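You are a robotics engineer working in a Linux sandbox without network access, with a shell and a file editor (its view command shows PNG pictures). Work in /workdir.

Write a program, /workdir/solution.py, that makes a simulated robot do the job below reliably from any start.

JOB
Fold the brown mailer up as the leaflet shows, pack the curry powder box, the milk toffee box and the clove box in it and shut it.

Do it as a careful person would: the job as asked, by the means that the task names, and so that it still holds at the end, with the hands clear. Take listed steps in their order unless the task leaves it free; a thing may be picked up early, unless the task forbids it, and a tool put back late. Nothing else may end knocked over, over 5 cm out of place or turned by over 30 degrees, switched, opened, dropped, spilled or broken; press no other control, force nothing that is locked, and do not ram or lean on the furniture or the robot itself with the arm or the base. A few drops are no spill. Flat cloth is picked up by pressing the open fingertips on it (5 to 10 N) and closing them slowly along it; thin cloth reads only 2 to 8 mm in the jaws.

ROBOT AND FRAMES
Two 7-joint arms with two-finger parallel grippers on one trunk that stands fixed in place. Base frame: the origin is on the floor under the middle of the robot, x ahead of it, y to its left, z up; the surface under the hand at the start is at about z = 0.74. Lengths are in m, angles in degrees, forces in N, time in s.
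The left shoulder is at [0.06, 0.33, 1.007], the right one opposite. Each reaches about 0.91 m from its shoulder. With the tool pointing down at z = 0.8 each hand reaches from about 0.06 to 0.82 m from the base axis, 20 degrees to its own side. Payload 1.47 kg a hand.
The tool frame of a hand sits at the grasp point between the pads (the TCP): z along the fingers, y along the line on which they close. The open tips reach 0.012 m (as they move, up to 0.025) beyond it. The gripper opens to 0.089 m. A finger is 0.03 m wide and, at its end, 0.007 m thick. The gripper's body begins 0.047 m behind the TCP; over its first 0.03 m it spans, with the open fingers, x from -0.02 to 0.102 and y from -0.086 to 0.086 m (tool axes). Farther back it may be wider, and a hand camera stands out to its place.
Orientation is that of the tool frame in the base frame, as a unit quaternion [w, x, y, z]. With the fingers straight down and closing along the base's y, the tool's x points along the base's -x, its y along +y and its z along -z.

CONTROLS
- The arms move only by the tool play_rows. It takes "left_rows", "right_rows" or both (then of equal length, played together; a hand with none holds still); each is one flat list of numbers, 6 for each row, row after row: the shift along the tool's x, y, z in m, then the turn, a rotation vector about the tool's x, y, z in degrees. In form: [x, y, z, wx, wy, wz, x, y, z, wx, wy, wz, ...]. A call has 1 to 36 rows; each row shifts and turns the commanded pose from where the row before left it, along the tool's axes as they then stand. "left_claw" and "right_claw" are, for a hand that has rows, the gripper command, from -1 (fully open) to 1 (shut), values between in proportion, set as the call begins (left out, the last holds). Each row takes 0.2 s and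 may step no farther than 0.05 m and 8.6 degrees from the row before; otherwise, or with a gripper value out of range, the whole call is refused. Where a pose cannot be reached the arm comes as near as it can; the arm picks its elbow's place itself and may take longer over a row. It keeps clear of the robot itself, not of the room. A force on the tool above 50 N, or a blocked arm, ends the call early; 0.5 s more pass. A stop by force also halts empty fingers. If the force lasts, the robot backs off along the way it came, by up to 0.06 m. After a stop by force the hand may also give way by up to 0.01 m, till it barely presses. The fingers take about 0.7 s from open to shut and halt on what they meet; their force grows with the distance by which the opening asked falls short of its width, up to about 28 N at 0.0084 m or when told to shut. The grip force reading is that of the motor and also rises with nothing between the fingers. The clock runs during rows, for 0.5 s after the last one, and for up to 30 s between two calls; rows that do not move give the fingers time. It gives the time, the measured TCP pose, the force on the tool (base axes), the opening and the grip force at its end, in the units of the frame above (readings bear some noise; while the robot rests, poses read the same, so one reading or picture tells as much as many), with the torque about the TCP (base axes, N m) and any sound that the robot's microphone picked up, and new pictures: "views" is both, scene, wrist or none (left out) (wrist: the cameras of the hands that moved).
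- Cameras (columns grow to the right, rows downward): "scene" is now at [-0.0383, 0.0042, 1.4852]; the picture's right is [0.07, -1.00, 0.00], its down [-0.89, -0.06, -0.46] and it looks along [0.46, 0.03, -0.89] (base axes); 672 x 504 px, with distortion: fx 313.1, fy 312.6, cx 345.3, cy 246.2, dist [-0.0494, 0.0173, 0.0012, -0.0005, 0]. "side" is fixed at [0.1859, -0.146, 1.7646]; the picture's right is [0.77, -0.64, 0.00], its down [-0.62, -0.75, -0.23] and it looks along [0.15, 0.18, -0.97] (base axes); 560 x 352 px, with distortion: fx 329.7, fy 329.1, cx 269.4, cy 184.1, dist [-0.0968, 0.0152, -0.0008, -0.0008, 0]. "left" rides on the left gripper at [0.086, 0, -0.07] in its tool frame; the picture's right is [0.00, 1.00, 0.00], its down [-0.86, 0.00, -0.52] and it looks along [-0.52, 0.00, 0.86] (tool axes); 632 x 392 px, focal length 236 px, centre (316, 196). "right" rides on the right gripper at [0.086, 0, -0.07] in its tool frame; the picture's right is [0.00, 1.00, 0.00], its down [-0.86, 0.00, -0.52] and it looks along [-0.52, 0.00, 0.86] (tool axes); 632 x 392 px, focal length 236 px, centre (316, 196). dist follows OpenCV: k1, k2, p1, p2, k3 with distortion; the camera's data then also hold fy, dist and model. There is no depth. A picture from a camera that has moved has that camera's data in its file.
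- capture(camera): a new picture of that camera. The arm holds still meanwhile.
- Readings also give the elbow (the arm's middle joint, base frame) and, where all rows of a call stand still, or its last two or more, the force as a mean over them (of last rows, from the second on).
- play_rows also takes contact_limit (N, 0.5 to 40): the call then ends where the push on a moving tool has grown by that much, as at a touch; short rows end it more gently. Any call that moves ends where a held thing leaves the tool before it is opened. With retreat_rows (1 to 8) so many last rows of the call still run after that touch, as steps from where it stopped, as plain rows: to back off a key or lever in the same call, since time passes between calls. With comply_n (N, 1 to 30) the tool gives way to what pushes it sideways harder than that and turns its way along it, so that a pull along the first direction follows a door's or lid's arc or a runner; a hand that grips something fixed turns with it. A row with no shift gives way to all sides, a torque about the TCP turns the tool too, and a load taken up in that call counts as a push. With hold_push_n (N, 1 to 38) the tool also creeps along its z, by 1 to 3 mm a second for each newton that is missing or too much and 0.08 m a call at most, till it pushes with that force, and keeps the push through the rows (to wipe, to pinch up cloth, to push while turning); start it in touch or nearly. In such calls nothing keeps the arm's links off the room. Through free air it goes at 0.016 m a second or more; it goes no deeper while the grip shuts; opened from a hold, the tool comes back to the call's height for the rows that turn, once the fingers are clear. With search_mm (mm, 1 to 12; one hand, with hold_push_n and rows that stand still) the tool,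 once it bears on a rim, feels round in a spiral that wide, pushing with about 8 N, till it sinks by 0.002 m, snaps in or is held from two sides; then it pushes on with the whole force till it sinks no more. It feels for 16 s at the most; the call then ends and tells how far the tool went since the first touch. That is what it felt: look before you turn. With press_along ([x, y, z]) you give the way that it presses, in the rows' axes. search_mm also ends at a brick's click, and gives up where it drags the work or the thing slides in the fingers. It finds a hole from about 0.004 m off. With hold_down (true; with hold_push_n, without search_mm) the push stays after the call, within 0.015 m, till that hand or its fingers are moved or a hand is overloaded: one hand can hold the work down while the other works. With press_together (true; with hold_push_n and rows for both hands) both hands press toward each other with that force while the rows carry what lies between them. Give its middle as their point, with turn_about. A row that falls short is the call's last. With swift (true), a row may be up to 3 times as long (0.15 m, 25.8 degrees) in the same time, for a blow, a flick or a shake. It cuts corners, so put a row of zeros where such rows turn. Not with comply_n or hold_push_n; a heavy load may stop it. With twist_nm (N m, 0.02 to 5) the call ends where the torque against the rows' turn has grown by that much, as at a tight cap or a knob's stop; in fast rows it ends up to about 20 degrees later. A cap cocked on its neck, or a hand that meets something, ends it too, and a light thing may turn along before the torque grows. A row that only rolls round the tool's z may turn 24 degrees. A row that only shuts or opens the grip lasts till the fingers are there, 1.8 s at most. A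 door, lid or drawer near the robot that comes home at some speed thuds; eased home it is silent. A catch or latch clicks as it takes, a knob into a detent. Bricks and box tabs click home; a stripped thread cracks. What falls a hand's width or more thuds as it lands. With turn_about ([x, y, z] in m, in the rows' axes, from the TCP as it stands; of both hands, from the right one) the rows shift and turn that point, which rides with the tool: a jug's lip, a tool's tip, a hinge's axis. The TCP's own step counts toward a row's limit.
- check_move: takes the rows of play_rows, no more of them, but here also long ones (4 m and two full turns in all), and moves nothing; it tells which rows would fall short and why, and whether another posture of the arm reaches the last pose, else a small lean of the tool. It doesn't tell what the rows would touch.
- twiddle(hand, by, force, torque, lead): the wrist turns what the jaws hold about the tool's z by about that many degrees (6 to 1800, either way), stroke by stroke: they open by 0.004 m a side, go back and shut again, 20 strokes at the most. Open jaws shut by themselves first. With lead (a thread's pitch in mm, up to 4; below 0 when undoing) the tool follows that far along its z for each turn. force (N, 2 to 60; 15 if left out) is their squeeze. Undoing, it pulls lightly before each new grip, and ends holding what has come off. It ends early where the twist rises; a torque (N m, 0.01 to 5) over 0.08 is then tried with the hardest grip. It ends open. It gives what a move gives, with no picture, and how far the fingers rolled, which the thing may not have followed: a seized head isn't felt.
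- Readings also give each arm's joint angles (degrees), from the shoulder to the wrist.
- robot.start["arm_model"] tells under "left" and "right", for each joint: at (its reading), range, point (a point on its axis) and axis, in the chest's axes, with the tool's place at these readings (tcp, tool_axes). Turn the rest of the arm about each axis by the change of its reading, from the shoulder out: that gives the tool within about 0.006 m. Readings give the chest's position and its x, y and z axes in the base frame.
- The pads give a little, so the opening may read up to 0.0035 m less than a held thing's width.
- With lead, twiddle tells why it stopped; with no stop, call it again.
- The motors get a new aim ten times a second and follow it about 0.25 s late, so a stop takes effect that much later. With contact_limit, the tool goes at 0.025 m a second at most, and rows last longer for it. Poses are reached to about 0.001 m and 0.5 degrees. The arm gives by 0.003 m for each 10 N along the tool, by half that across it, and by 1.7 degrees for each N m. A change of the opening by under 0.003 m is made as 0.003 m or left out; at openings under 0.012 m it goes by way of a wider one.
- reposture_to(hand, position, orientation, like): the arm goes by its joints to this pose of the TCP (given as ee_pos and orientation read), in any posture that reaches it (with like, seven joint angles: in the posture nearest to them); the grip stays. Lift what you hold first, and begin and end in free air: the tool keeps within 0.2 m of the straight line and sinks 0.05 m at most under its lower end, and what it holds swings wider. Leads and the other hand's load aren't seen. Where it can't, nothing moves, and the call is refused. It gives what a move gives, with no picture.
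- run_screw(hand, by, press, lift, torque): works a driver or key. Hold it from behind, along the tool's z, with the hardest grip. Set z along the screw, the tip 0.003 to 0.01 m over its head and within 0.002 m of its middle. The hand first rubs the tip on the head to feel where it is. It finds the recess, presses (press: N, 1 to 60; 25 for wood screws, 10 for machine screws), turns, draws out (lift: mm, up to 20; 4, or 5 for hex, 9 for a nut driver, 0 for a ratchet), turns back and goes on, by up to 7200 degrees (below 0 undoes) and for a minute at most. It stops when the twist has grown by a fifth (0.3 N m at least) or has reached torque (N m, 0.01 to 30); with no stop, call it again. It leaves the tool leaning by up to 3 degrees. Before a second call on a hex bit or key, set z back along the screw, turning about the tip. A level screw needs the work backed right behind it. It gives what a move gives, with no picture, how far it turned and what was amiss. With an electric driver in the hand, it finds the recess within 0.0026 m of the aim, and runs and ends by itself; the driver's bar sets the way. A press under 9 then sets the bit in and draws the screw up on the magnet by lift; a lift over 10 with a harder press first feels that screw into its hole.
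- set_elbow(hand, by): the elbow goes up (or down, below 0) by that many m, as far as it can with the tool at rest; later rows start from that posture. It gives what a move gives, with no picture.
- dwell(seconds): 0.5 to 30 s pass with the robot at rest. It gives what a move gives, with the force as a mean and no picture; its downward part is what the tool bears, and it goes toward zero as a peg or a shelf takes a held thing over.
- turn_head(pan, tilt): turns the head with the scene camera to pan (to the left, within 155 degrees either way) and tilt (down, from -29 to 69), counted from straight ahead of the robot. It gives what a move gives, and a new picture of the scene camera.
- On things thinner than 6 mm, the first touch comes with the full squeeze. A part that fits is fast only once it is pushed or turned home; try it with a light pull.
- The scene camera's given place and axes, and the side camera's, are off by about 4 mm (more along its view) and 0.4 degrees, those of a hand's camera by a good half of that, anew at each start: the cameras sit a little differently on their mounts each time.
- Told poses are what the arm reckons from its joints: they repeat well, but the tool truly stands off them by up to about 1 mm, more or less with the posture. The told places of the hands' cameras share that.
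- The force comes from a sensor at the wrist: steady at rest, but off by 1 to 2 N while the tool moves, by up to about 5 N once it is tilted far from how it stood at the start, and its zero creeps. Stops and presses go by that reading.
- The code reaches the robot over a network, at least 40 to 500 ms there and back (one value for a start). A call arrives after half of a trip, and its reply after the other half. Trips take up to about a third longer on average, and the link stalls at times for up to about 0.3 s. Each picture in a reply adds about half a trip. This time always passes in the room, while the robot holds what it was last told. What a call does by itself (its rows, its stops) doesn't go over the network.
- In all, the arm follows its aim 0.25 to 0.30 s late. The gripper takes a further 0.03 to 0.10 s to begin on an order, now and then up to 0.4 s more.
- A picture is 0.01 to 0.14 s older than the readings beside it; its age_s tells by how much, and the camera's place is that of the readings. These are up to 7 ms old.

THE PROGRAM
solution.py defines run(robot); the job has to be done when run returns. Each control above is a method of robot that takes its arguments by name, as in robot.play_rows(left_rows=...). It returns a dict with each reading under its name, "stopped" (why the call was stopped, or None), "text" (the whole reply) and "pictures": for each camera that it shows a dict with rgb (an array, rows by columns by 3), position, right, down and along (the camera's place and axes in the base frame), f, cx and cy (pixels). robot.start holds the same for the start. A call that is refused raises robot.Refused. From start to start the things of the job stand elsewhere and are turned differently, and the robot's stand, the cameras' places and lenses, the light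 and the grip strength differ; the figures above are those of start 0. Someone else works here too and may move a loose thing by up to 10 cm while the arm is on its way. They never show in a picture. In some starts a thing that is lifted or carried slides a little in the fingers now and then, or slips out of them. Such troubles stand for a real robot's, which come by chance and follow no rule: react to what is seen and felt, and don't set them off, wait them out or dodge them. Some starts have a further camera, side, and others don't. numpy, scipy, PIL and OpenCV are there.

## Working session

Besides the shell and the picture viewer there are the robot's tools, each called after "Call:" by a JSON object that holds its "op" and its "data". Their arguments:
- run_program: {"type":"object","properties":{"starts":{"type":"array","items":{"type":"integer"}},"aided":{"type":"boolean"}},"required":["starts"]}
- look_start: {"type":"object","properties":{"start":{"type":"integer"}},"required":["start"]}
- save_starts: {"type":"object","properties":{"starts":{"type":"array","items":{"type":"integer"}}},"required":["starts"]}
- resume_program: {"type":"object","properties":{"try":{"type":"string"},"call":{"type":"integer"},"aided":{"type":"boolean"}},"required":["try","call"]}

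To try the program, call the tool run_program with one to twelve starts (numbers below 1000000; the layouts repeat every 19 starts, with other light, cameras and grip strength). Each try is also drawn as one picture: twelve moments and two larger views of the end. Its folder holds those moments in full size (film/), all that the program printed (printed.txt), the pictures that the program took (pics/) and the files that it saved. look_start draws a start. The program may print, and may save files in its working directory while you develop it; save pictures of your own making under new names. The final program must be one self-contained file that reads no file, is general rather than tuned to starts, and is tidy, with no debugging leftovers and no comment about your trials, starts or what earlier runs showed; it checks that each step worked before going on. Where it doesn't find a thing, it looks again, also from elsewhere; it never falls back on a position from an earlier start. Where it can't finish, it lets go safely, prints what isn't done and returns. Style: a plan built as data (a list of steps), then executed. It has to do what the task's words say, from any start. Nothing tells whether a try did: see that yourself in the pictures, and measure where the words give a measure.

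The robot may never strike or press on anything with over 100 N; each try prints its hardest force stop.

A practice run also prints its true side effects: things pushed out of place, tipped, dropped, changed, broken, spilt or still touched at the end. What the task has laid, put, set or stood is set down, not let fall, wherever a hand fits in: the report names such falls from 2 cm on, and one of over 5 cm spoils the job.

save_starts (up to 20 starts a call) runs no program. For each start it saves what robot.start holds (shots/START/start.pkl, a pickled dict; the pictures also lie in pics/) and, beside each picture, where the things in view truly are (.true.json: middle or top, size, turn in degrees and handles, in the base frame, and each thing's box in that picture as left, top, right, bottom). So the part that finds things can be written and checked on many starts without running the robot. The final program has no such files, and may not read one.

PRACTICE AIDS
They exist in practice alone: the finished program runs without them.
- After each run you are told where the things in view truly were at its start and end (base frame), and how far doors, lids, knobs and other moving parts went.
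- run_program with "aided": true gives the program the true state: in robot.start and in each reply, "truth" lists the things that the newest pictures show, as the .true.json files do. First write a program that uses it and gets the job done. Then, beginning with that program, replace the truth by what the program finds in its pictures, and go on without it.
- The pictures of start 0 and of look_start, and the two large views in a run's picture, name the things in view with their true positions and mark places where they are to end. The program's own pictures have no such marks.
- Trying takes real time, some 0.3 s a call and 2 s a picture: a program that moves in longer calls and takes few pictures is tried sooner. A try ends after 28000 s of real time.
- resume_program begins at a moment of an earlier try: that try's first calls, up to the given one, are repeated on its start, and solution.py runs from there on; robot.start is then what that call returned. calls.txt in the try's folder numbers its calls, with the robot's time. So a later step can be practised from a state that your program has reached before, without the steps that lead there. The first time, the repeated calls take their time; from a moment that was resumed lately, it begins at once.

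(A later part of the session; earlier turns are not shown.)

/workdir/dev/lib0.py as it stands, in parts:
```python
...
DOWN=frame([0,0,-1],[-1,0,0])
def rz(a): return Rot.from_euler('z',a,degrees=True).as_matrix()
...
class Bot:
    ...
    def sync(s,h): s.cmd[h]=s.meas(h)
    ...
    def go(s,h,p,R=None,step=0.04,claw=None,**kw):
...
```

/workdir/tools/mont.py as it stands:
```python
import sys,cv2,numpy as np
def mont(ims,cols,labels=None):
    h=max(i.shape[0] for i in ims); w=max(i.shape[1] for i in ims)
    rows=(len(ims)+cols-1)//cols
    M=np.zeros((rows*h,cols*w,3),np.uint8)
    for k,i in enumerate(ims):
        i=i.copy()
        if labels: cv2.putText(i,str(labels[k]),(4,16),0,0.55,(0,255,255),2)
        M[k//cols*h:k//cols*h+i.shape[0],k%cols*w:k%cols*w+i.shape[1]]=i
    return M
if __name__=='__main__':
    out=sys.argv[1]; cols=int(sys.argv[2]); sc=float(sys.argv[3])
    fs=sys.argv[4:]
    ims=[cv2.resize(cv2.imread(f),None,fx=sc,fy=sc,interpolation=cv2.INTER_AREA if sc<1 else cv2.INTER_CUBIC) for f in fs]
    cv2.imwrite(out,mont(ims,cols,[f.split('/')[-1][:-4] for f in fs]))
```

View /workdir/pics/a.png

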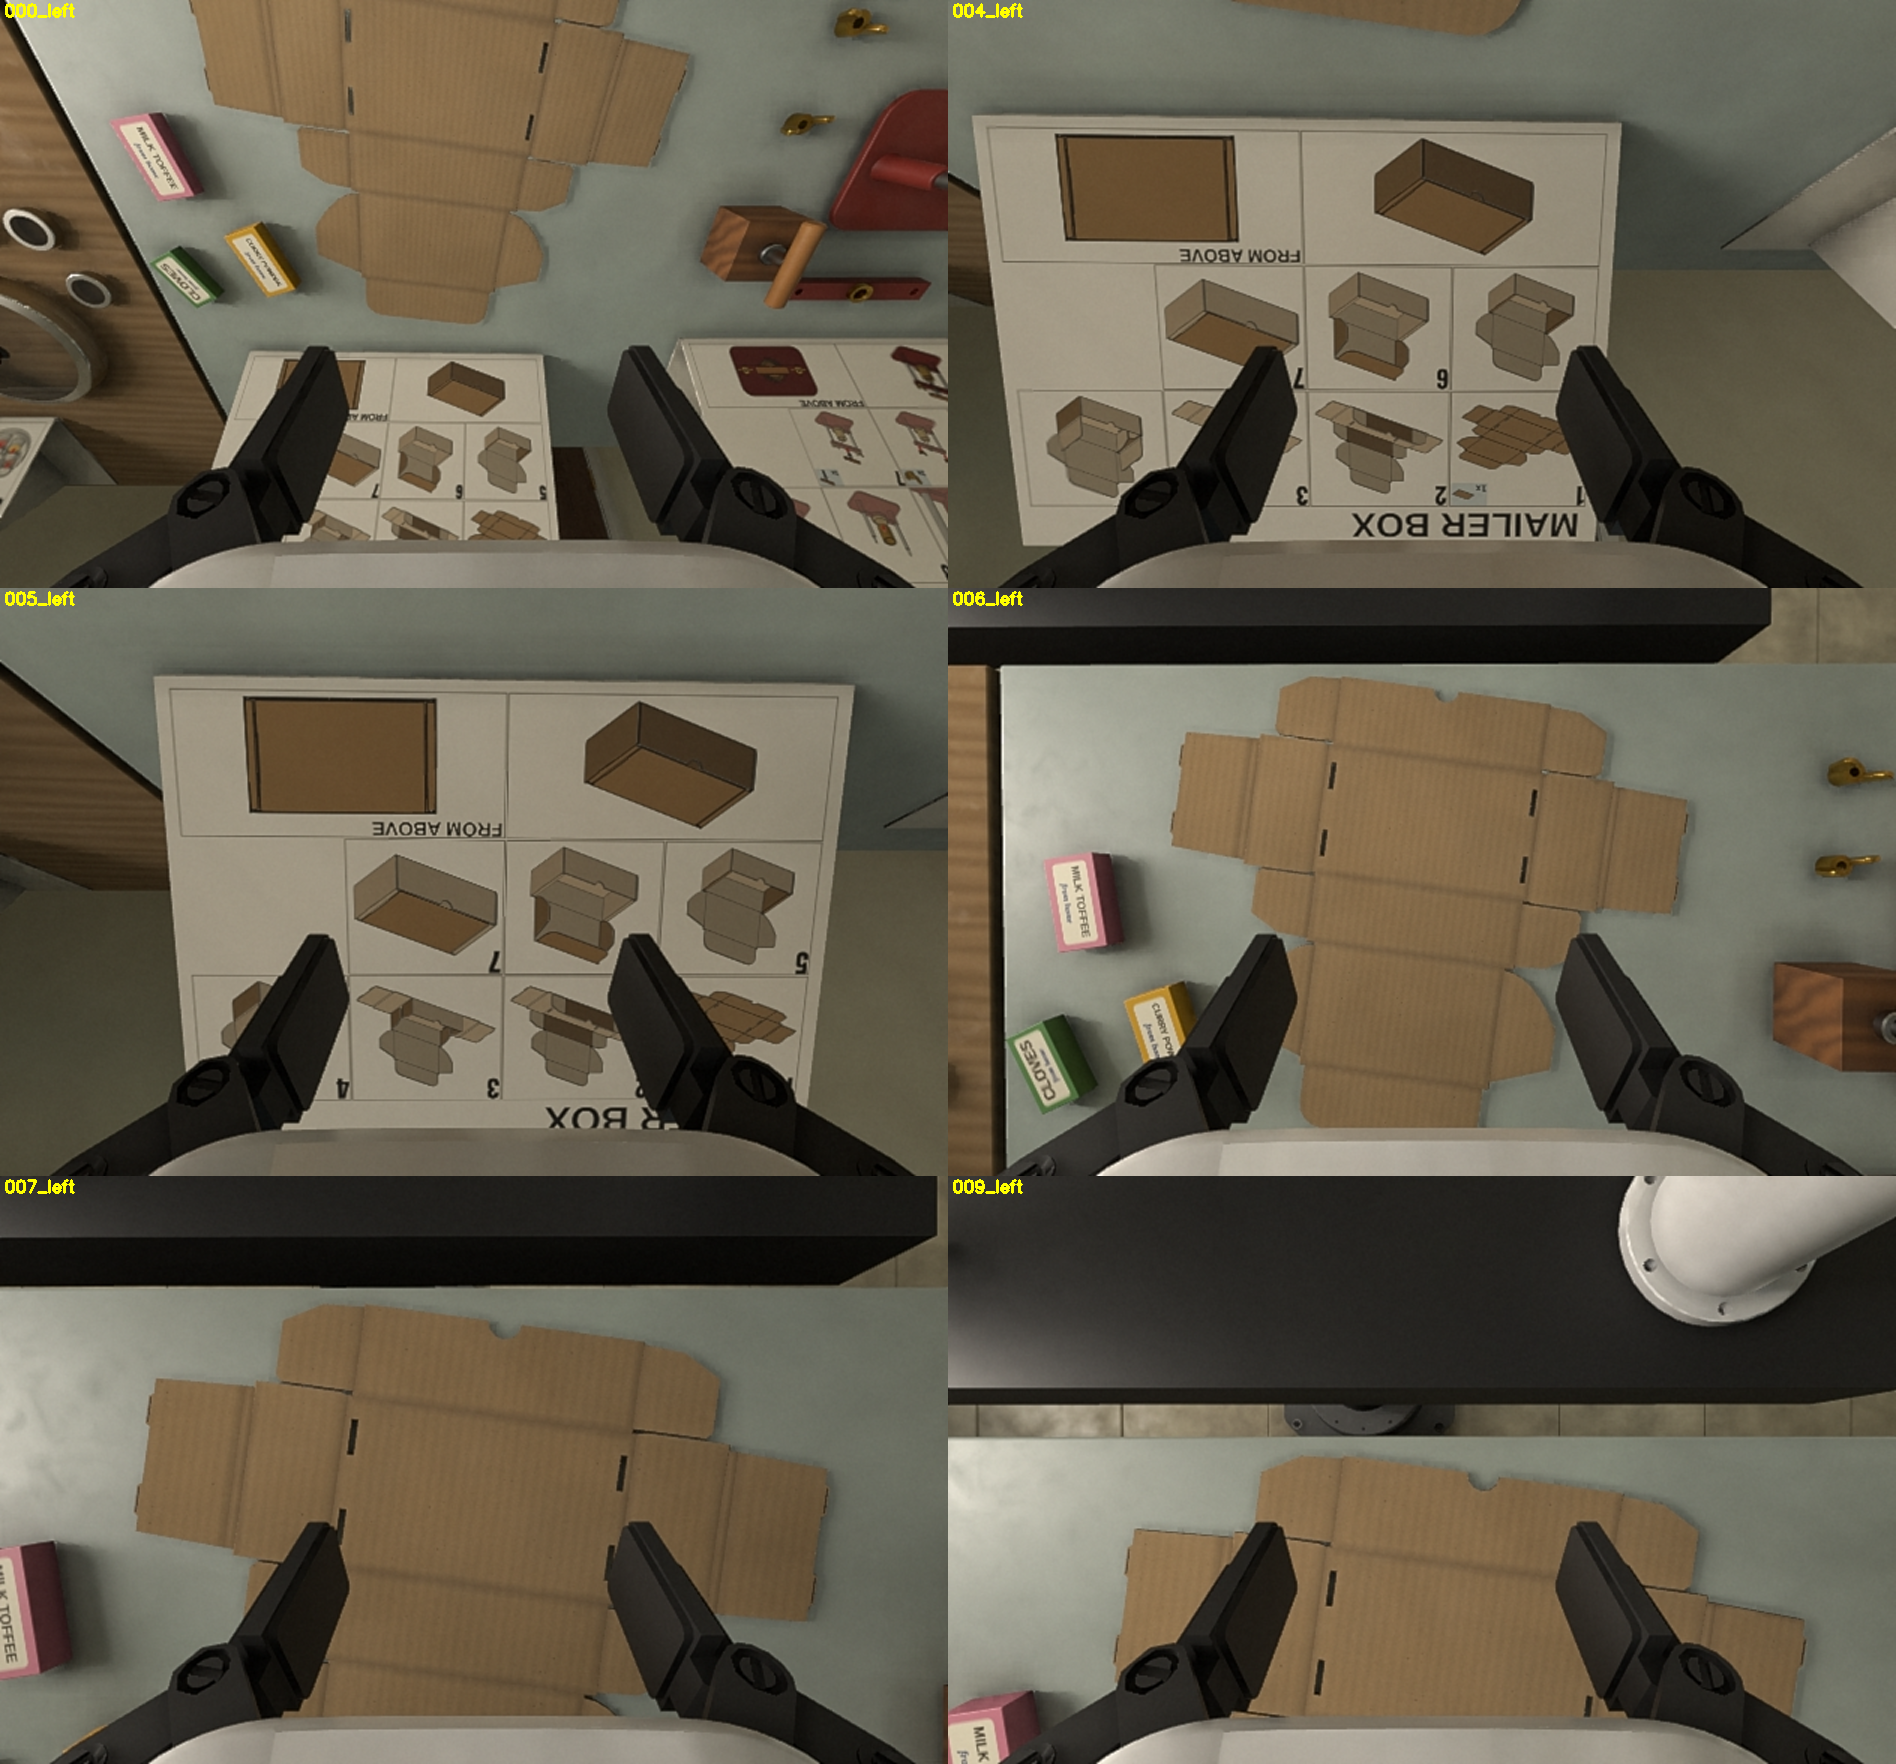

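```bash
cd /workdir/runs/002_start9/pics; python3 - <<'E'
import cv2,numpy as np
a=cv2.imread('004_left.png')[70:370,10:460][::-1,::-1]
b=cv2.imread('005_left.png')[50:370,100:580][::-1,::-1]
a=cv2.resize(a,None,fx=3.5,fy=3.5,interpolation=cv2.INTER_CUBIC);b=cv2.resize(b,None,fx=3.5,fy=3.5,interpolation=cv2.INTER_CUBIC)
M=np.zeros((700+720,1680,3),np.uint8);M[:700,:1575]=a[:700];M[700:]=b[:720]
cv2.imwrite('/workdir/pics/a.png',cv2.convertScaleAbs(M,alpha=1.4))
E
python3 ../../../tools/mont.py /workdir/pics/b.png 2 1.3 010_left.png 011_right.png 013_right.png 016_right.png 012_scene.png 011_scene.png
```

```text
(no output)
```

View /workdir/pics/a.png

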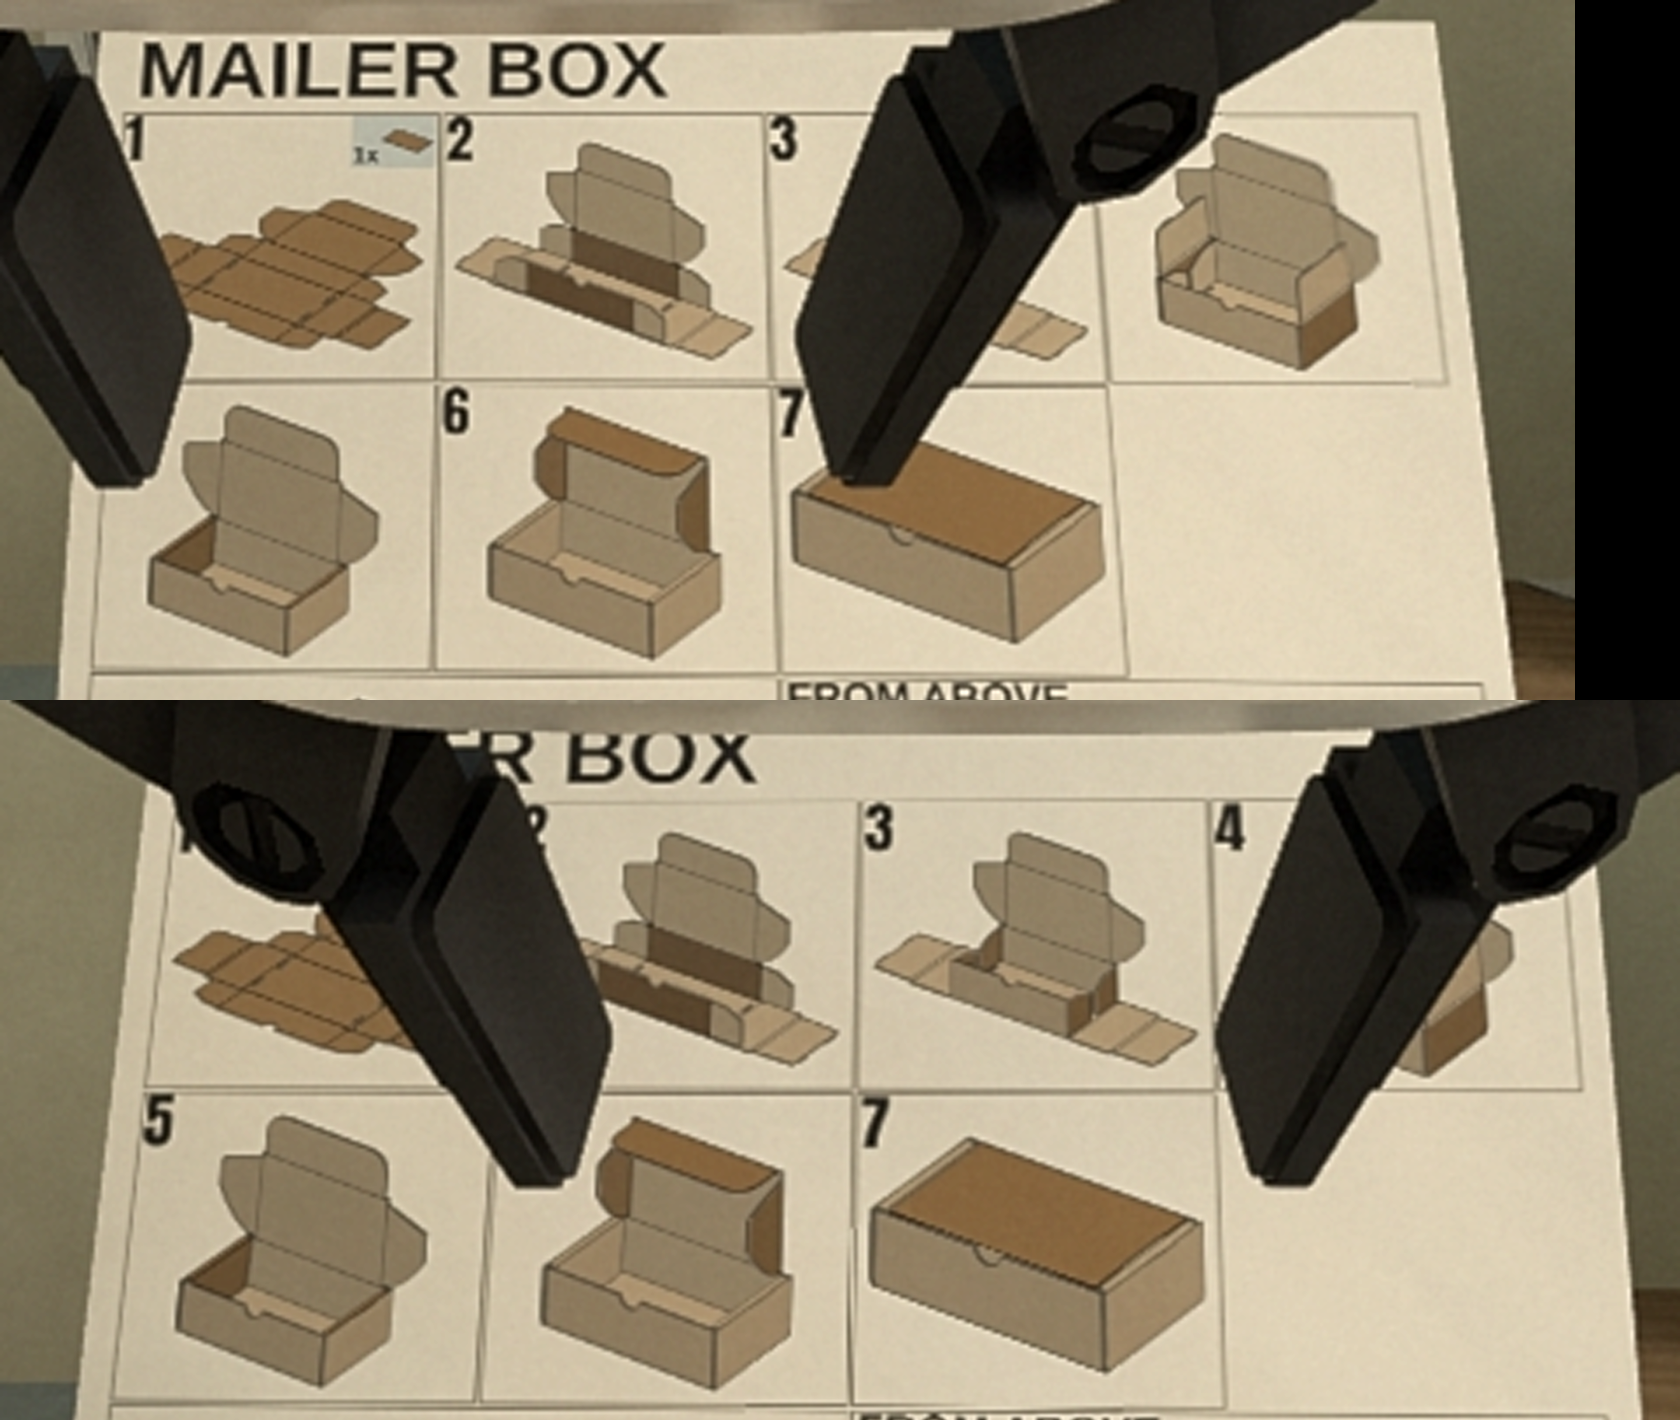

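View /workdir/pics/b.png

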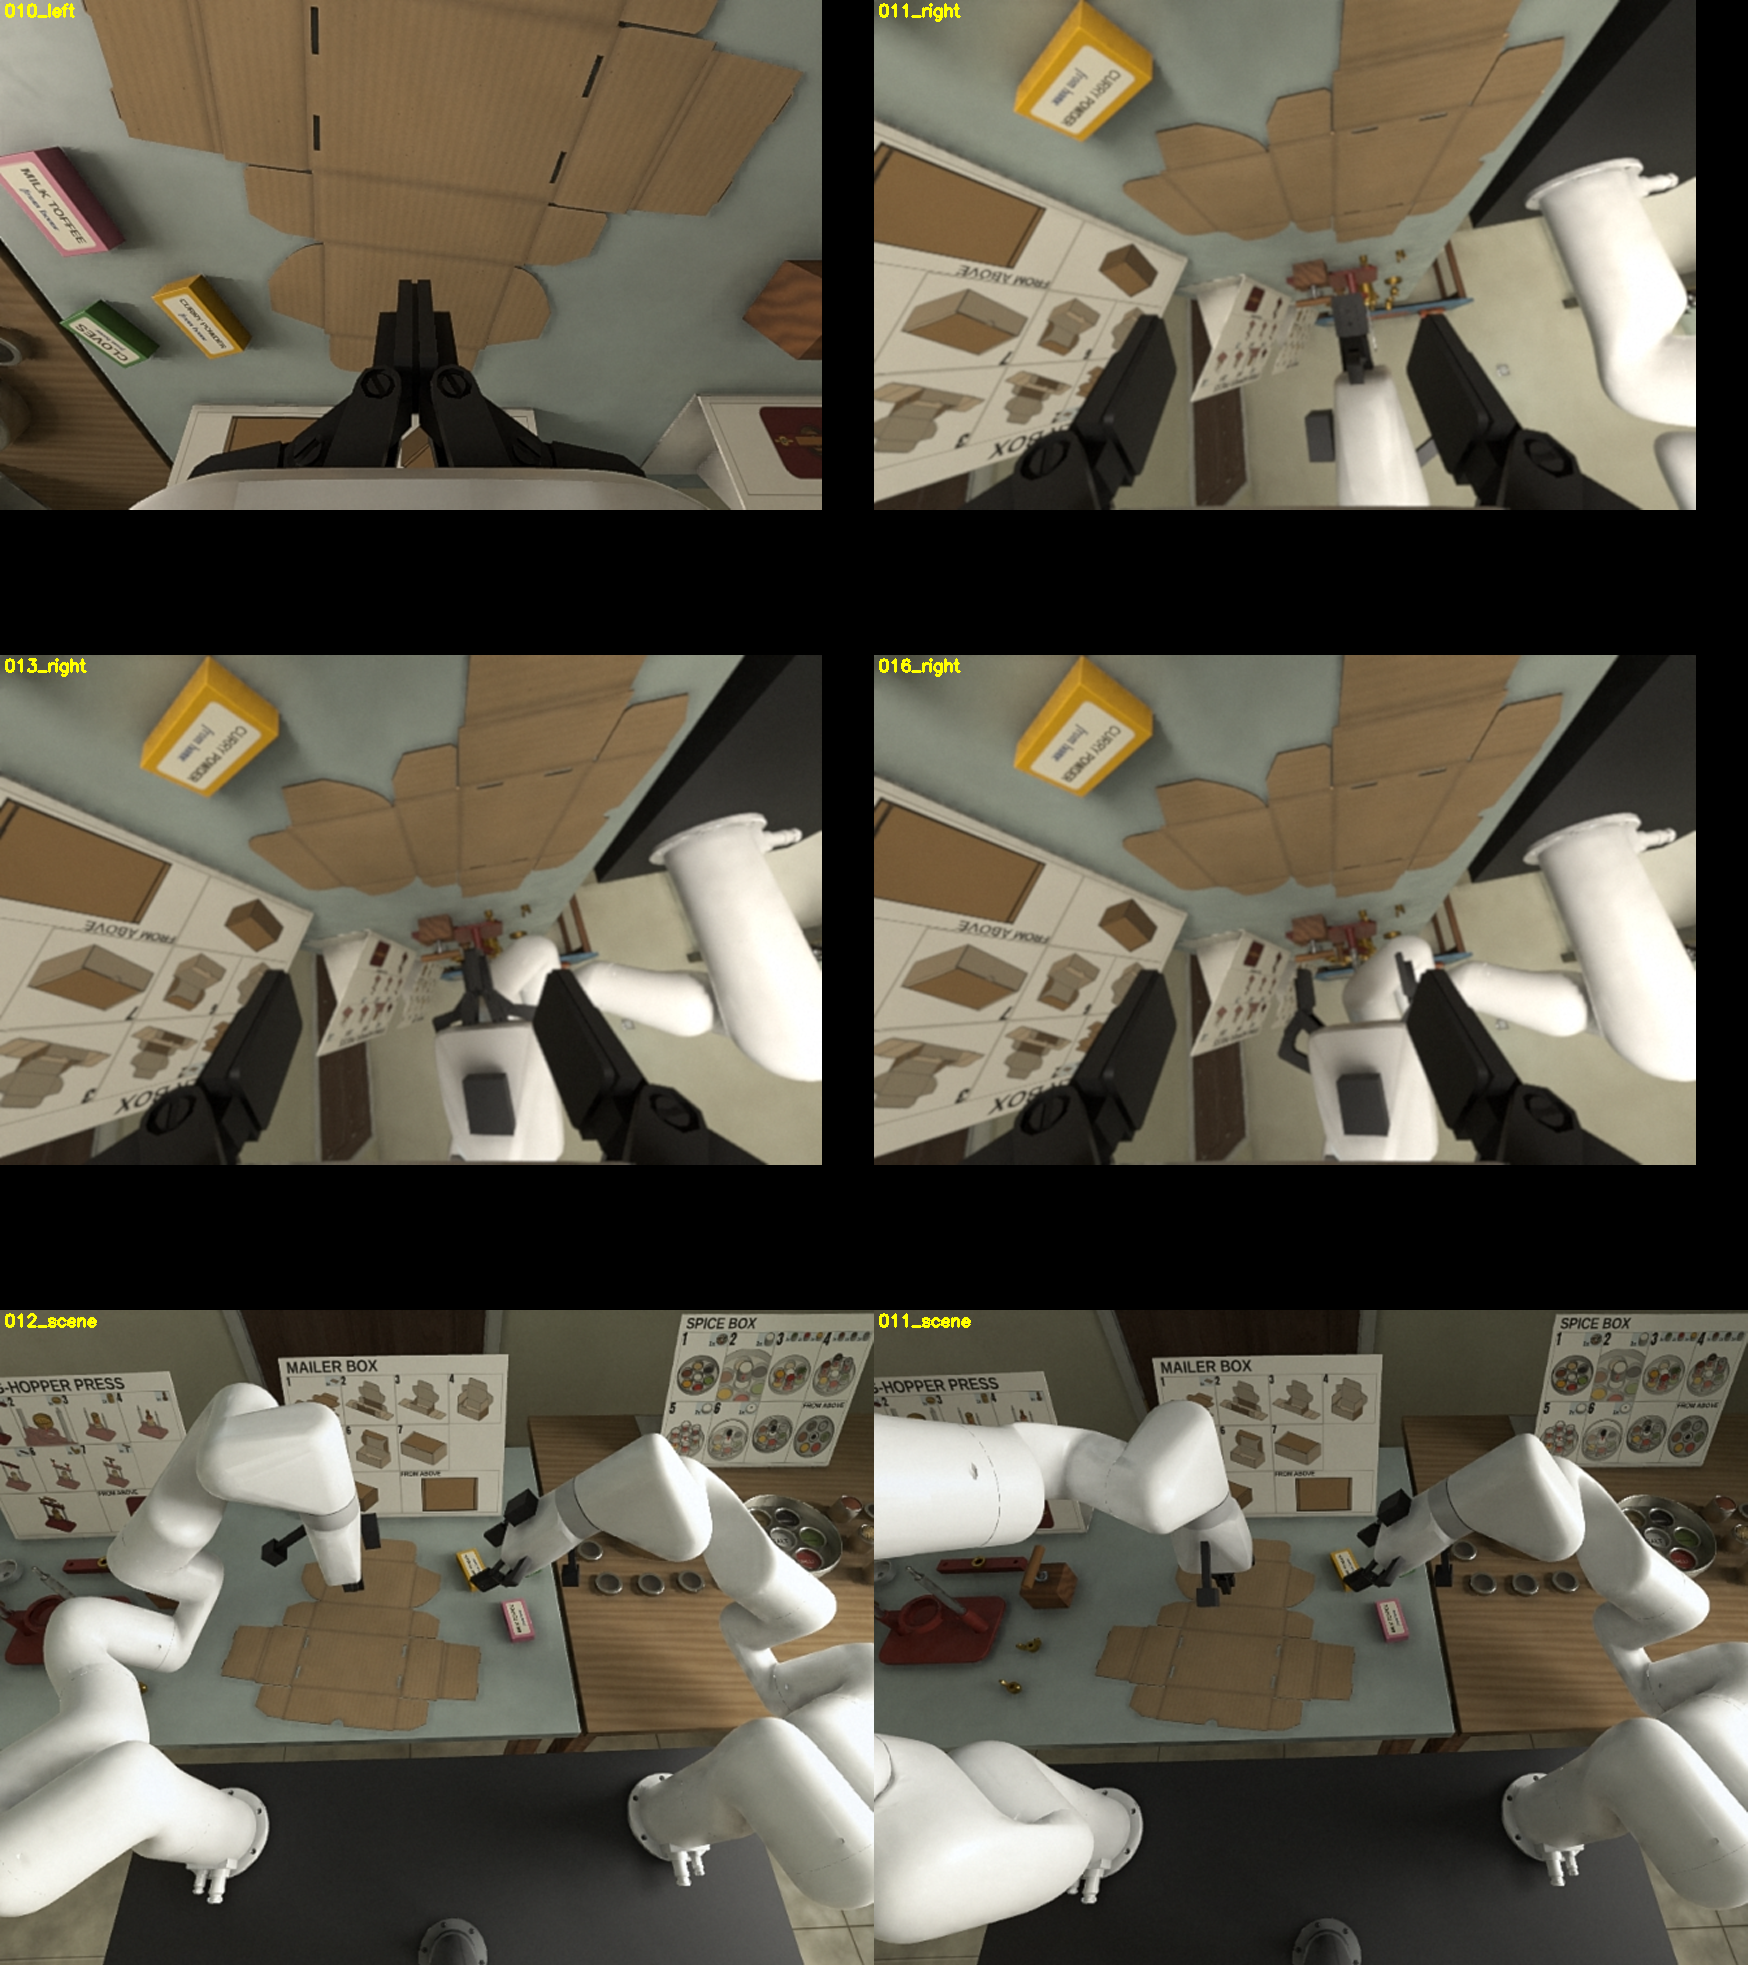

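```bash
cd /workdir; pip list 2>/dev/null | head -40; cat > dev/e2.py <<'E'
def run(robot):
    b=Bot(robot)
    b.go('right',[0.45,-0.3,1.05],DOWN)
    b.go('left',[0.40,0.2,0.95],rz(90)@DOWN)
    b.go('left',[0.40,0.2,0.90],rz(172)@DOWN)
    def rep(tag):
        l=b.last; print('  ',tag,l['t'],l['left_ee_pos'],l['left_contact_force'],l['left_finger_gap'],l['stopped'],'truth' in l and len(l['truth']),{k:v for k,v in l.items() if k not in robot.start})
    def touch(x,y,claw):
        b.go('left',[x,y,0.78],claw=claw); b.go('left',[x,y,0.78])
        b.go('left',[x,y,0.745],step=0.002,contact_limit=3); rep('touch')
        b.last=robot.dwell(seconds=0.5); rep('dwell')
        b.last=robot.play_rows(left_rows=[0]*18); rep('zero')
        b.last=robot.play_rows(left_rows=[0,0,0.001,0,0,0]+[0]*18); rep('1mm')
        b.last=robot.play_rows(left_rows=[0,0,0.001,0,0,0]+[0]*18); rep('2mm')
        b.last=robot.play_rows(left_rows=[0,0,-0.012,0,0,0]+[0]*18); rep('up10')
        b.sync('left')
    touch(0.34,0.16,1)
    print(b.last['text'])
    touch(0.34,0.16,-1)
    touch(0.34,0.16,0)
    touch(0.34,0.16,0.6)
    touch(0.50,0.32,1)
E
cat dev/lib0.py dev/e2.py > solution.py
```

```text
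(no output)
```

Call:
{"op": "run_program", "data": {"starts": [9], "aided": true}}

```text
start 9: the program ran to its end; ended at 73 s after 43 calls; force stops 0; side effects: none; picture: runs/003_start9/film.png
truly, at the start (base frame, m): brown mailer middle [0.337, 0.163, 0.741], turned -98.0 degrees; curry powder box middle [0.524, -0.062, 0.75], turned 18.0 degrees; brown mailer inside top [0.341, 0.162, 0.743], turned -98.0 degrees; milk toffee box middle [0.406, -0.136, 0.749], turned 9.0 degrees; clove box middle [0.547, -0.166, 0.749], turned -154.0 degrees; brown mailer back wall middle [0.423, 0.151, 0.741], turned to -0.0 degrees (shut 90.0, open 0.0); brown mailer left back ear middle [0.438, 0.267, 0.741], turned to 0.0 degrees (shut 90.0, open 0.0); brown mailer lid middle [0.508, 0.139, 0.741], turned to -0.0 degrees (shut 90.0, open 0.0); brown mailer left lid wing middle [0.523, 0.245, 0.741], turned to 0.0 degrees (shut 90.0, open 0.0); brown mailer left outer wall middle [0.354, 0.288, 0.741], turned to -0.0 degrees (shut 90.0, open 0.0); brown mailer right inner wall middle [0.311, -0.029, 0.741], turned to 0.0 degrees (shut 90.0, open 0.0); brown mailer right back ear middle [0.406, 0.035, 0.741], turned to 0.0 degrees (shut 90.0, open 0.0); brown mailer right lid wing middle [0.494, 0.033, 0.741], turned to 0.0 degrees (shut 90.0, open 0.0); cup lid middle [0.485, -0.322, 0.746], turned 90.0 degrees; brown mailer right wall top middle [0.315, 0.004, 0.741], turned to 0.0 degrees (shut 90.0, open 0.0); brown mailer left wall top middle [0.358, 0.321, 0.741], turned to 0.0 degrees (shut 90.0, open 0.0)
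truly, at the end (base frame, m): brown mailer middle [0.337, 0.162, 0.741], turned -98.0 degrees; curry powder box middle [0.524, -0.062, 0.75], turned 18.0 degrees; brown mailer inside top [0.341, 0.162, 0.743], turned -98.0 degrees; milk toffee box middle [0.406, -0.136, 0.749], turned 9.0 degrees; clove box middle [0.547, -0.166, 0.749], turned -154.0 degrees; brown mailer left lid wing middle [0.523, 0.245, 0.742], turned to 0.0 degrees (shut 90.0, open 0.0); brown mailer left back ear middle [0.438, 0.267, 0.742], turned to 0.0 degrees (shut 90.0, open 0.0); brown mailer left inner wall middle [0.363, 0.354, 0.742], turned to -0.0 degrees (shut 90.0, open 0.0); brown mailer left wall top middle [0.359, 0.321, 0.742], turned to -0.0 degrees (shut 90.0, open 0.0); brown mailer left outer wall middle [0.354, 0.288, 0.742], turned to 0.0 degrees (shut 90.0, open 0.0); spindle holder middle [0.495, 0.505, 0.766], turned -90.0 degrees; brown mailer lid middle [0.508, 0.139, 0.742], turned to -0.0 degrees (shut 90.0, open 0.0); press spindle middle [0.495, 0.505, 0.789], turned 0.0 degrees; brown mailer back wall middle [0.423, 0.151, 0.742], turned to 0.0 degrees (shut 90.0, open 0.0); brown mailer tuck flap middle [0.589, 0.128, 0.741], turned to -0.0 degrees (shut 90.0, open 0.0); wing nut middle [0.375, 0.515, 0.752], turned -70.0 degrees
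truly, parts that move: brown mailer back wall turns from 90 (shut) to 0 (open) degrees: -0 at the start, -0 to -0 on the way, 0 at the end; brown mailer left back ear turns from 90 (shut) to 0 (open) degrees: 0 at the start, 0 to 0 on the way, 0 at the end; brown mailer lid turns from 90 (shut) to 0 (open) degrees: -0 at the start, -0 to -0 on the way, -0 at the end; brown mailer left lid wing turns from 90 (shut) to 0 (open) degrees: 0 at the start, 0 to 0 on the way, 0 at the end; brown mailer left outer wall turns from 90 (shut) to 0 (open) degrees: -0 at the start, -0 to -0 on the way, 0 at the end; brown mailer right inner wall turns from 90 (shut) to 0 (open) degrees: 0 at the start, 0 to 0 on the way, 0 at the end; brown mailer right back ear turns from 90 (shut) to 0 (open) degrees: 0 at the start, 0 to 0 on the way, 0 at the end; brown mailer right lid wing turns from 90 (shut) to 0 (open) degrees: 0 at the start, 0 to 0 on the way, 0 at the end
], 'right_mean force': [-0.17, -0.4, -0.26], "left joints allow a turn about the tool's z of": [190.0, -150.0]}
   2mm 58.1 [0.34, 0.1597, 0.7683] [-1.5, 1.4, 6.3] 0.0175 None 16 {'left_mean force': [-1.64, 1.31, 6.36], 'right_mean force': [-0.18, -0.42, -0.27], "left joints allow a turn about the tool's z of": [190.0, -150.0]}
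   up10 59.7 [0.3401, 0.1598, 0.7781] [-0.1, 0.5, 0.0] 0.0175 None 16 {'left_mean force': [-0.2, 0.42, 0.2], 'right_mean force': [-0.18, -0.49, -0.42], "left joints allow a turn about the tool's z of": [190.0, -150.0]}
left t 61.8 err [ 0.3  0.6 -0.4] 0.4 F [0.2, 0.3, 0.5] gap 0.0 [0.0, 13.8, 1.2, 135.0, -0.3, 31.3, -6.6]
left t 62.9 err [ 0.   0.2 -0.3] 0.3 F [0.0, 0.6, -0.1] gap 0.0 [0.1, 13.7, 1.2, 135.1, -0.3, 31.2, -6.5]
STOP stopped in row 9 (left hand): the force on the tool changed by as much as was asked; the commanded pose now lies on the row's line, as far along as the tool got
left t 65.5 err [ 0.4  0.2 19.8] 0.3 F [0.6, 0.2, 0.9] gap 0.0 [0.1, 16.0, 1.1, 135.1, -0.4, 28.9, -6.4]
   touch 65.5 [0.5004, 0.3202, 0.7648] [0.6, 0.2, 0.9] 0.0 stopped in row 9 (left hand): the force on the tool changed by as much as was asked; the commanded pose now lies on the row's line, as far along as the tool got 16 {"left joints allow a turn about the tool's z of": [210.0, -220.0], 'stopped in row 9 (left hand)': "the force on the tool changed by as much as was asked; the commanded pose now lies on the row's line, as far along as the tool got"}
   dwell 66.8 [0.5003, 0.3202, 0.7648] [0.5, 0.3, 0.6] 0.0 None 16 {'left_mean force': [0.59, 0.33, 0.81], 'right_mean force': [-0.01, -0.64, -0.14]}
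   zero 68.2 [0.5003, 0.3202, 0.7648] [0.6, 0.3, 0.7] 0.0 None 16 {'left_mean force': [0.55, 0.32, 0.79], 'right_mean force': [-0.01, -0.61, -0.12], "left joints allow a turn about the tool's z of": [210.0, -220.0]}
   1mm 69.8 [0.5003, 0.3202, 0.7647] [-0.3, 0.4, 3.2] 0.0 None 16 {'left_mean force': [-0.24, 0.37, 3.06], 'right_mean force': [0.01, -0.65, -0.1], "left joints allow a turn about the tool's z of": [210.0, -220.0]}
   2mm 71.4 [0.5003, 0.3202, 0.7647] [-1.3, 0.4, 5.5] 0.0 None 16 {'left_mean force': [-1.32, 0.41, 5.53], 'right_mean force': [-0.02, -0.65, -0.11], "left joints allow a turn about the tool's z of": [210.0, -220.0]}
   up10 73.0 [0.4997, 0.3203, 0.7743] [0.3, 0.4, 0.3] 0.0 None 16 {'left_mean force': [0.24, 0.41, 0.4], 'right_mean force': [0.02, -0.65, -0.01], "left joints allow a turn about the tool's z of": [210.0, -220.0]}
```

```bash
cd /workdir; cat $(ls -d runs/* | tail -1)/printed.txt | cut -c1-260
```

```text
right t 1.7 err [-0.5  0.2  0. ] 0.3 F [-0.2, 0.1, 0.2] gap 0.0889 [45.7, -21.5, -34.6, 120.5, -12.2, 77.8, -164.6]
left t 4.9 err [-0.5  0.  -0.1] 0.1 F [0.4, 0.2, 0.1] gap 0.0889 [24.5, -19.4, -3.3, 139.4, -1.2, 60.0, -68.1]
left t 7.9 err [ 0.3 -0.7 -0.2] 0.1 F [0.1, 0.6, 0.6] gap 0.0889 [13.2, -15.3, 7.6, 144.4, 2.7, 50.8, 10.9]
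left t 9.5 err [-1.1 -0.3 -0.6] 0.3 F [0.4, 0.2, 0.3] gap 0.0 [17.0, -3.7, 14.9, 158.2, 1.8, 25.3, 22.4]
left t 10.5 err [-0.9 -0.1 -0.1] 0.3 F [0.2, 0.2, 0.3] gap 0.0 [17.0, -3.8, 14.8, 158.3, 1.9, 25.3, 22.2]
STOP stopped in row 9 (left hand): the force on the tool changed by as much as was asked; the commanded pose now lies on the row's line, as far along as the tool got
left t 13.1 err [-0.7 -0.6 22.6] 0.2 F [0.1, 0.2, 1.2] gap 0.0 [16.7, -0.9, 14.8, 158.3, 0.3, 22.5, 23.4]
   touch 13.1 [0.3393, 0.1594, 0.7676] [0.1, 0.2, 1.2] 0.0 stopped in row 9 (left hand): the force on the tool changed by as much as was asked; the commanded pose now lies on the row's line, as far along as the tool got 16 {"left joints allow a turn about the 
   dwell 14.3 [0.3393, 0.1594, 0.7677] [0.2, 0.4, 0.8] 0.0 None 16 {'left_mean force': [0.24, 0.32, 0.91], 'right_mean force': [-0.09, -0.25, -0.1]}
   zero 15.7 [0.3393, 0.1594, 0.7677] [0.0, 0.3, 1.0] 0.0 None 16 {'left_mean force': [0.16, 0.35, 0.89], 'right_mean force': [-0.11, -0.27, -0.11], "left joints allow a turn about the tool's z of": [190.0, -150.0]}
   1mm 17.3 [0.3394, 0.1593, 0.7675] [-0.3, 0.7, 3.3] 0.0 None 16 {'left_mean force': [-0.51, 0.74, 3.28], 'right_mean force': [-0.11, -0.27, -0.09], "left joints allow a turn about the tool's z of": [190.0, -150.0]}
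   2mm 19.0 [0.3394, 0.1593, 0.7675] [-1.5, 1.3, 6.2] 0.0 None 16 {'left_mean force': [-1.54, 1.33, 6.27], 'right_mean force': [-0.11, -0.27, -0.12], "left joints allow a turn about the tool's z of": [190.0, -150.0]}
   up10 20.6 [0.3401, 0.1599, 0.7775] [0.3, 0.2, 0.2] 0.0 None 16 {'left_mean force': [0.22, 0.18, 0.27], 'right_mean force': [-0.14, -0.27, -0.03], "left joints allow a turn about the tool's z of": [190.0, -150.0]}
t: 20.6
left_ee_pos: [0.3401, 0.1599, 0.7775]
left_orientation: [-0.001, 0.998, -0.069, 0.001]
left_contact_force: [0.3, 0.2, 0.2]
left_mean force: [0.22, 0.18, 0.27]
left_moment: [-0.04, 0.03, 0.0]
left_finger_gap: 0.0
left_finger_force: 22.9
left_joint angles: [16.8, -3.1, 14.9, 158.2, 1.6, 24.8, 22.4]
left_elbow: [0.0889, 0.307, 1.302]
right_ee_pos: [0.4496, -0.2998, 1.0502]
right_orientation: [0.0, -0.001, 1.0, 0.0]
right_contact_force: [-0.4, -0.1, -0.1]
right_mean force: [-0.14, -0.27, -0.03]
right_moment: [0.02, -0.06, 0.0]
right_finger_gap: 0.0889
right_finger_force: 0.1
right_joint angles: [45.7, -21.5, -34.6, 120.5, -12.2, 77.8, -164.4]
right_elbow: [0.0342, -0.399, 1.2949]
left joints allow a turn about the tool's z of: [190.0, -150.0]
chest position: [-0.0, 0.0, 1.0069]
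chest axes: [[1.0, 0.0, 0.0], [0.0, 1.0, 0.0], [0.0, 0.0, 1.0]]
head pan, tilt: [-1.7, 59.8]
left t 22.1 err [ 0.1 -0.2 -0.3] 0.1 F [0.1, 0.0, 0.1] gap 0.0889 [16.9, -3.6, 14.8, 158.2, 1.8, 25.2, 22.1]
left t 23.1 err [ 0.1 -0.1 -0.3] 0.0 F [0.2, 0.0, 0.1] gap 0.0889 [16.9, -3.6, 14.8, 158.2, 1.8, 25.2, 22.1]
STOP stopped in row 15 (left hand): the force on the tool changed by as much as was asked; the commanded pose now lies on the row's line, as far along as the tool got
left t 26.8 err [-0.4 -0.6 10.4] 0.0 F [0.3, 0.1, 0.7] gap 0.0889 [16.5, 1.9, 14.6, 158.3, -1.8, 19.7, 24.8]
   touch 26.8 [0.3396, 0.1594, 0.7554] [0.3, 0.1, 0.7] 0.0889 stopped in row 15 (left hand): the force on the tool changed by as much as was asked; the commanded pose now lies on the row's line, as far along as the tool got 16 {"left joints allow a turn about 
   dwell 28.1 [0.3396, 0.1594, 0.7554] [0.4, 0.2, 0.6] 0.0889 None 16 {'left_mean force': [0.32, 0.12, 0.7], 'right_mean force': [-0.19, -0.35, 0.0]}
   zero 29.5 [0.3396, 0.1594, 0.7554] [0.2, 0.2, 0.7] 0.0889 None 16 {'left_mean force': [0.25, 0.1, 0.66], 'right_mean force': [-0.2, -0.37, -0.02], "left joints allow a turn about the tool's z of": [200.0, -150.0]}
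   1mm 31.1 [0.3396, 0.1594, 0.7553] [-0.3, 0.6, 2.9] 0.0889 None 16 {'left_mean force': [-0.42, 0.47, 2.96], 'right_mean force': [-0.17, -0.4, 0.04], "left joints allow a turn about the tool's z of": [200.0, -150.0]}
   2mm 32.7 [0.3396, 0.1593, 0.7552] [-1.5, 1.2, 6.0] 0.0893 None 16 {'left_mean force': [-1.51, 1.14, 6.09], 'right_mean force': [-0.15, -0.39, 0.01], "left joints allow a turn about the tool's z of": [200.0, -150.0]}
   up10 34.3 [0.3395, 0.1595, 0.765] [-0.1, 0.2, 0.4] 0.0889 None 16 {'left_mean force': [-0.17, 0.12, 0.38], 'right_mean force': [-0.05, -0.32, 0.02], "left joints allow a turn about the tool's z of": [190.0, -150.0]}
left t 35.9 err [-0.4  0.   0.5] 0.0 F [0.2, 0.1, 0.2] gap 0.0445 [16.8, -3.9, 15.0, 158.2, 2.0, 25.5, 22.0]
left t 36.9 err [-0.4  0.   0.4] 0.0 F [0.1, 0.0, 0.2] gap 0.0445 [16.8, -3.9, 15.0, 158.2, 2.0, 25.5, 22.0]
STOP stopped in row 9 (left hand): the force on the tool changed by as much as was asked; the commanded pose now lies on the row's line, as far along as the tool got
left t 39.5 err [ 0.5 -0.1 21.9] 0.0 F [0.1, 0.5, 0.5] gap 0.0445 [16.4, -0.6, 15.0, 158.2, 0.1, 22.4, 23.4]
   touch 39.5 [0.3405, 0.1599, 0.7669] [0.1, 0.5, 0.5] 0.0445 stopped in row 9 (left hand): the force on the tool changed by as much as was asked; the commanded pose now lies on the row's line, as far along as the tool got 16 {"left joints allow a turn about t
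   dwell 40.8 [0.3405, 0.1599, 0.7669] [0.2, 0.4, 0.3] 0.0445 None 16 {'left_mean force': [0.29, 0.43, 0.38], 'right_mean force': [-0.01, -0.6, -0.35]}
   zero 42.2 [0.3405, 0.1598, 0.7669] [0.1, 0.3, 0.4] 0.0445 None 16 {'left_mean force': [0.22, 0.41, 0.32], 'right_mean force': [-0.04, -0.62, -0.35], "left joints allow a turn about the tool's z of": [190.0, -150.0]}
   1mm 43.8 [0.3405, 0.1598, 0.7668] [-0.5, 0.8, 2.6] 0.0445 None 16 {'left_mean force': [-0.39, 0.76, 2.67], 'right_mean force': [-0.02, -0.64, -0.37], "left joints allow a turn about the tool's z of": [190.0, -150.0]}
   2mm 45.4 [0.3406, 0.1597, 0.7667] [-1.5, 1.3, 5.6] 0.0448 None 16 {'left_mean force': [-1.47, 1.35, 5.6], 'right_mean force': [-0.03, -0.6, -0.35], "left joints allow a turn about the tool's z of": [190.0, -150.0]}
   up10 47.0 [0.3402, 0.1599, 0.7768] [0.3, 0.4, 0.0] 0.0445 None 16 {'left_mean force': [0.3, 0.43, 0.09], 'right_mean force': [-0.06, -0.47, -0.42], "left joints allow a turn about the tool's z of": [190.0, -150.0]}
left t 48.6 err [-0.1  0.1 -0.3] 0.0 F [0.4, 0.3, 0.1] gap 0.0175 [16.7, -3.6, 15.0, 158.1, 1.9, 25.3, 22.1]
left t 49.6 err [-0.1  0.1 -0.3] 0.0 F [0.3, 0.4, 0.1] gap 0.0175 [16.7, -3.6, 15.0, 158.1, 1.9, 25.3, 22.1]
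STOP stopped in row 8 (left hand): the force on the tool changed by as much as was asked; the commanded pose now lies on the row's line, as far along as the tool got
left t 52.0 err [-0.2 -0.2 23.4] 0.0 F [-0.2, 0.3, 1.2] gap 0.0175 [16.4, -1.1, 15.1, 158.3, 0.4, 22.7, 23.2]
   touch 52.0 [0.3398, 0.1598, 0.7684] [-0.2, 0.3, 1.2] 0.0175 stopped in row 8 (left hand): the force on the tool changed by as much as was asked; the commanded pose now lies on the row's line, as far along as the tool got 16 {"left joints allow a turn about 
   dwell 53.3 [0.3399, 0.1598, 0.7685] [-0.1, 0.2, 1.2] 0.0175 None 16 {'left_mean force': [-0.07, 0.26, 1.16], 'right_mean force': [-0.19, -0.4, -0.25]}
   zero 54.7 [0.3399, 0.1598, 0.7685] [-0.1, 0.3, 1.0] 0.0175 None 16 {'left_mean force': [-0.02, 0.23, 1.08], 'right_mean force': [-0.17, -0.42, -0.24], "left joints allow a turn about the tool's z of": [190.0, -150.0]}
   1mm 56.5 [0.34, 0.1597, 0.7683] [-0.5, 0.4, 3.3] 0.0175 None 16 {'left_mean force': [-0.55, 0.62, 3.37], 'right_mean force': [-0.17, -0.4, -0.26], "left joints allow a turn about the tool's z of": [190.0, -150.0]}
   2mm 58.1 [0.34, 0.1597, 0.7683] [-1.5, 1.4, 6.3] 0.0175 None 16 {'left_mean force': [-1.64, 1.31, 6.36], 'right_mean force': [-0.18, -0.42, -0.27], "left joints allow a turn about the tool's z of": [190.0, -150.0]}
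   up10 59.7 [0.3401, 0.1598, 0.7781] [-0.1, 0.5, 0.0] 0.0175 None 16 {'left_mean force': [-0.2, 0.42, 0.2], 'right_mean force': [-0.18, -0.49, -0.42], "left joints allow a turn about the tool's z of": [190.0, -150.0]}
left t 61.8 err [ 0.3  0.6 -0.4] 0.4 F [0.2, 0.3, 0.5] gap 0.0 [0.0, 13.8, 1.2, 135.0, -0.3, 31.3, -6.6]
left t 62.9 err [ 0.   0.2 -0.3] 0.3 F [0.0, 0.6, -0.1] gap 0.0 [0.1, 13.7, 1.2, 135.1, -0.3, 31.2, -6.5]
STOP stopped in row 9 (left hand): the force on the tool changed by as much as was asked; the commanded pose now lies on the row's line, as far along as the tool got
left t 65.5 err [ 0.4  0.2 19.8] 0.3 F [0.6, 0.2, 0.9] gap 0.0 [0.1, 16.0, 1.1, 135.1, -0.4, 28.9, -6.4]
   touch 65.5 [0.5004, 0.3202, 0.7648] [0.6, 0.2, 0.9] 0.0 stopped in row 9 (left hand): the force on the tool changed by as much as was asked; the commanded pose now lies on the row's line, as far along as the tool got 16 {"left joints allow a turn about the 
   dwell 66.8 [0.5003, 0.3202, 0.7648] [0.5, 0.3, 0.6] 0.0 None 16 {'left_mean force': [0.59, 0.33, 0.81], 'right_mean force': [-0.01, -0.64, -0.14]}
   zero 68.2 [0.5003, 0.3202, 0.7648] [0.6, 0.3, 0.7] 0.0 None 16 {'left_mean force': [0.55, 0.32, 0.79], 'right_mean force': [-0.01, -0.61, -0.12], "left joints allow a turn about the tool's z of": [210.0, -220.0]}
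   1mm 69.8 [0.5003, 0.3202, 0.7647] [-0.3, 0.4, 3.2] 0.0 None 16 {'left_mean force': [-0.24, 0.37, 3.06], 'right_mean force': [0.01, -0.65, -0.1], "left joints allow a turn about the tool's z of": [210.0, -220.0]}
   2mm 71.4 [0.5003, 0.3202, 0.7647] [-1.3, 0.4, 5.5] 0.0 None 16 {'left_mean force': [-1.32, 0.41, 5.53], 'right_mean force': [-0.02, -0.65, -0.11], "left joints allow a turn about the tool's z of": [210.0, -220.0]}
   up10 73.0 [0.4997, 0.3203, 0.7743] [0.3, 0.4, 0.3] 0.0 None 16 {'left_mean force': [0.24, 0.41, 0.4], 'right_mean force': [0.02, -0.65, -0.01], "left joints allow a turn about the tool's z of": [210.0, -220.0]}
```

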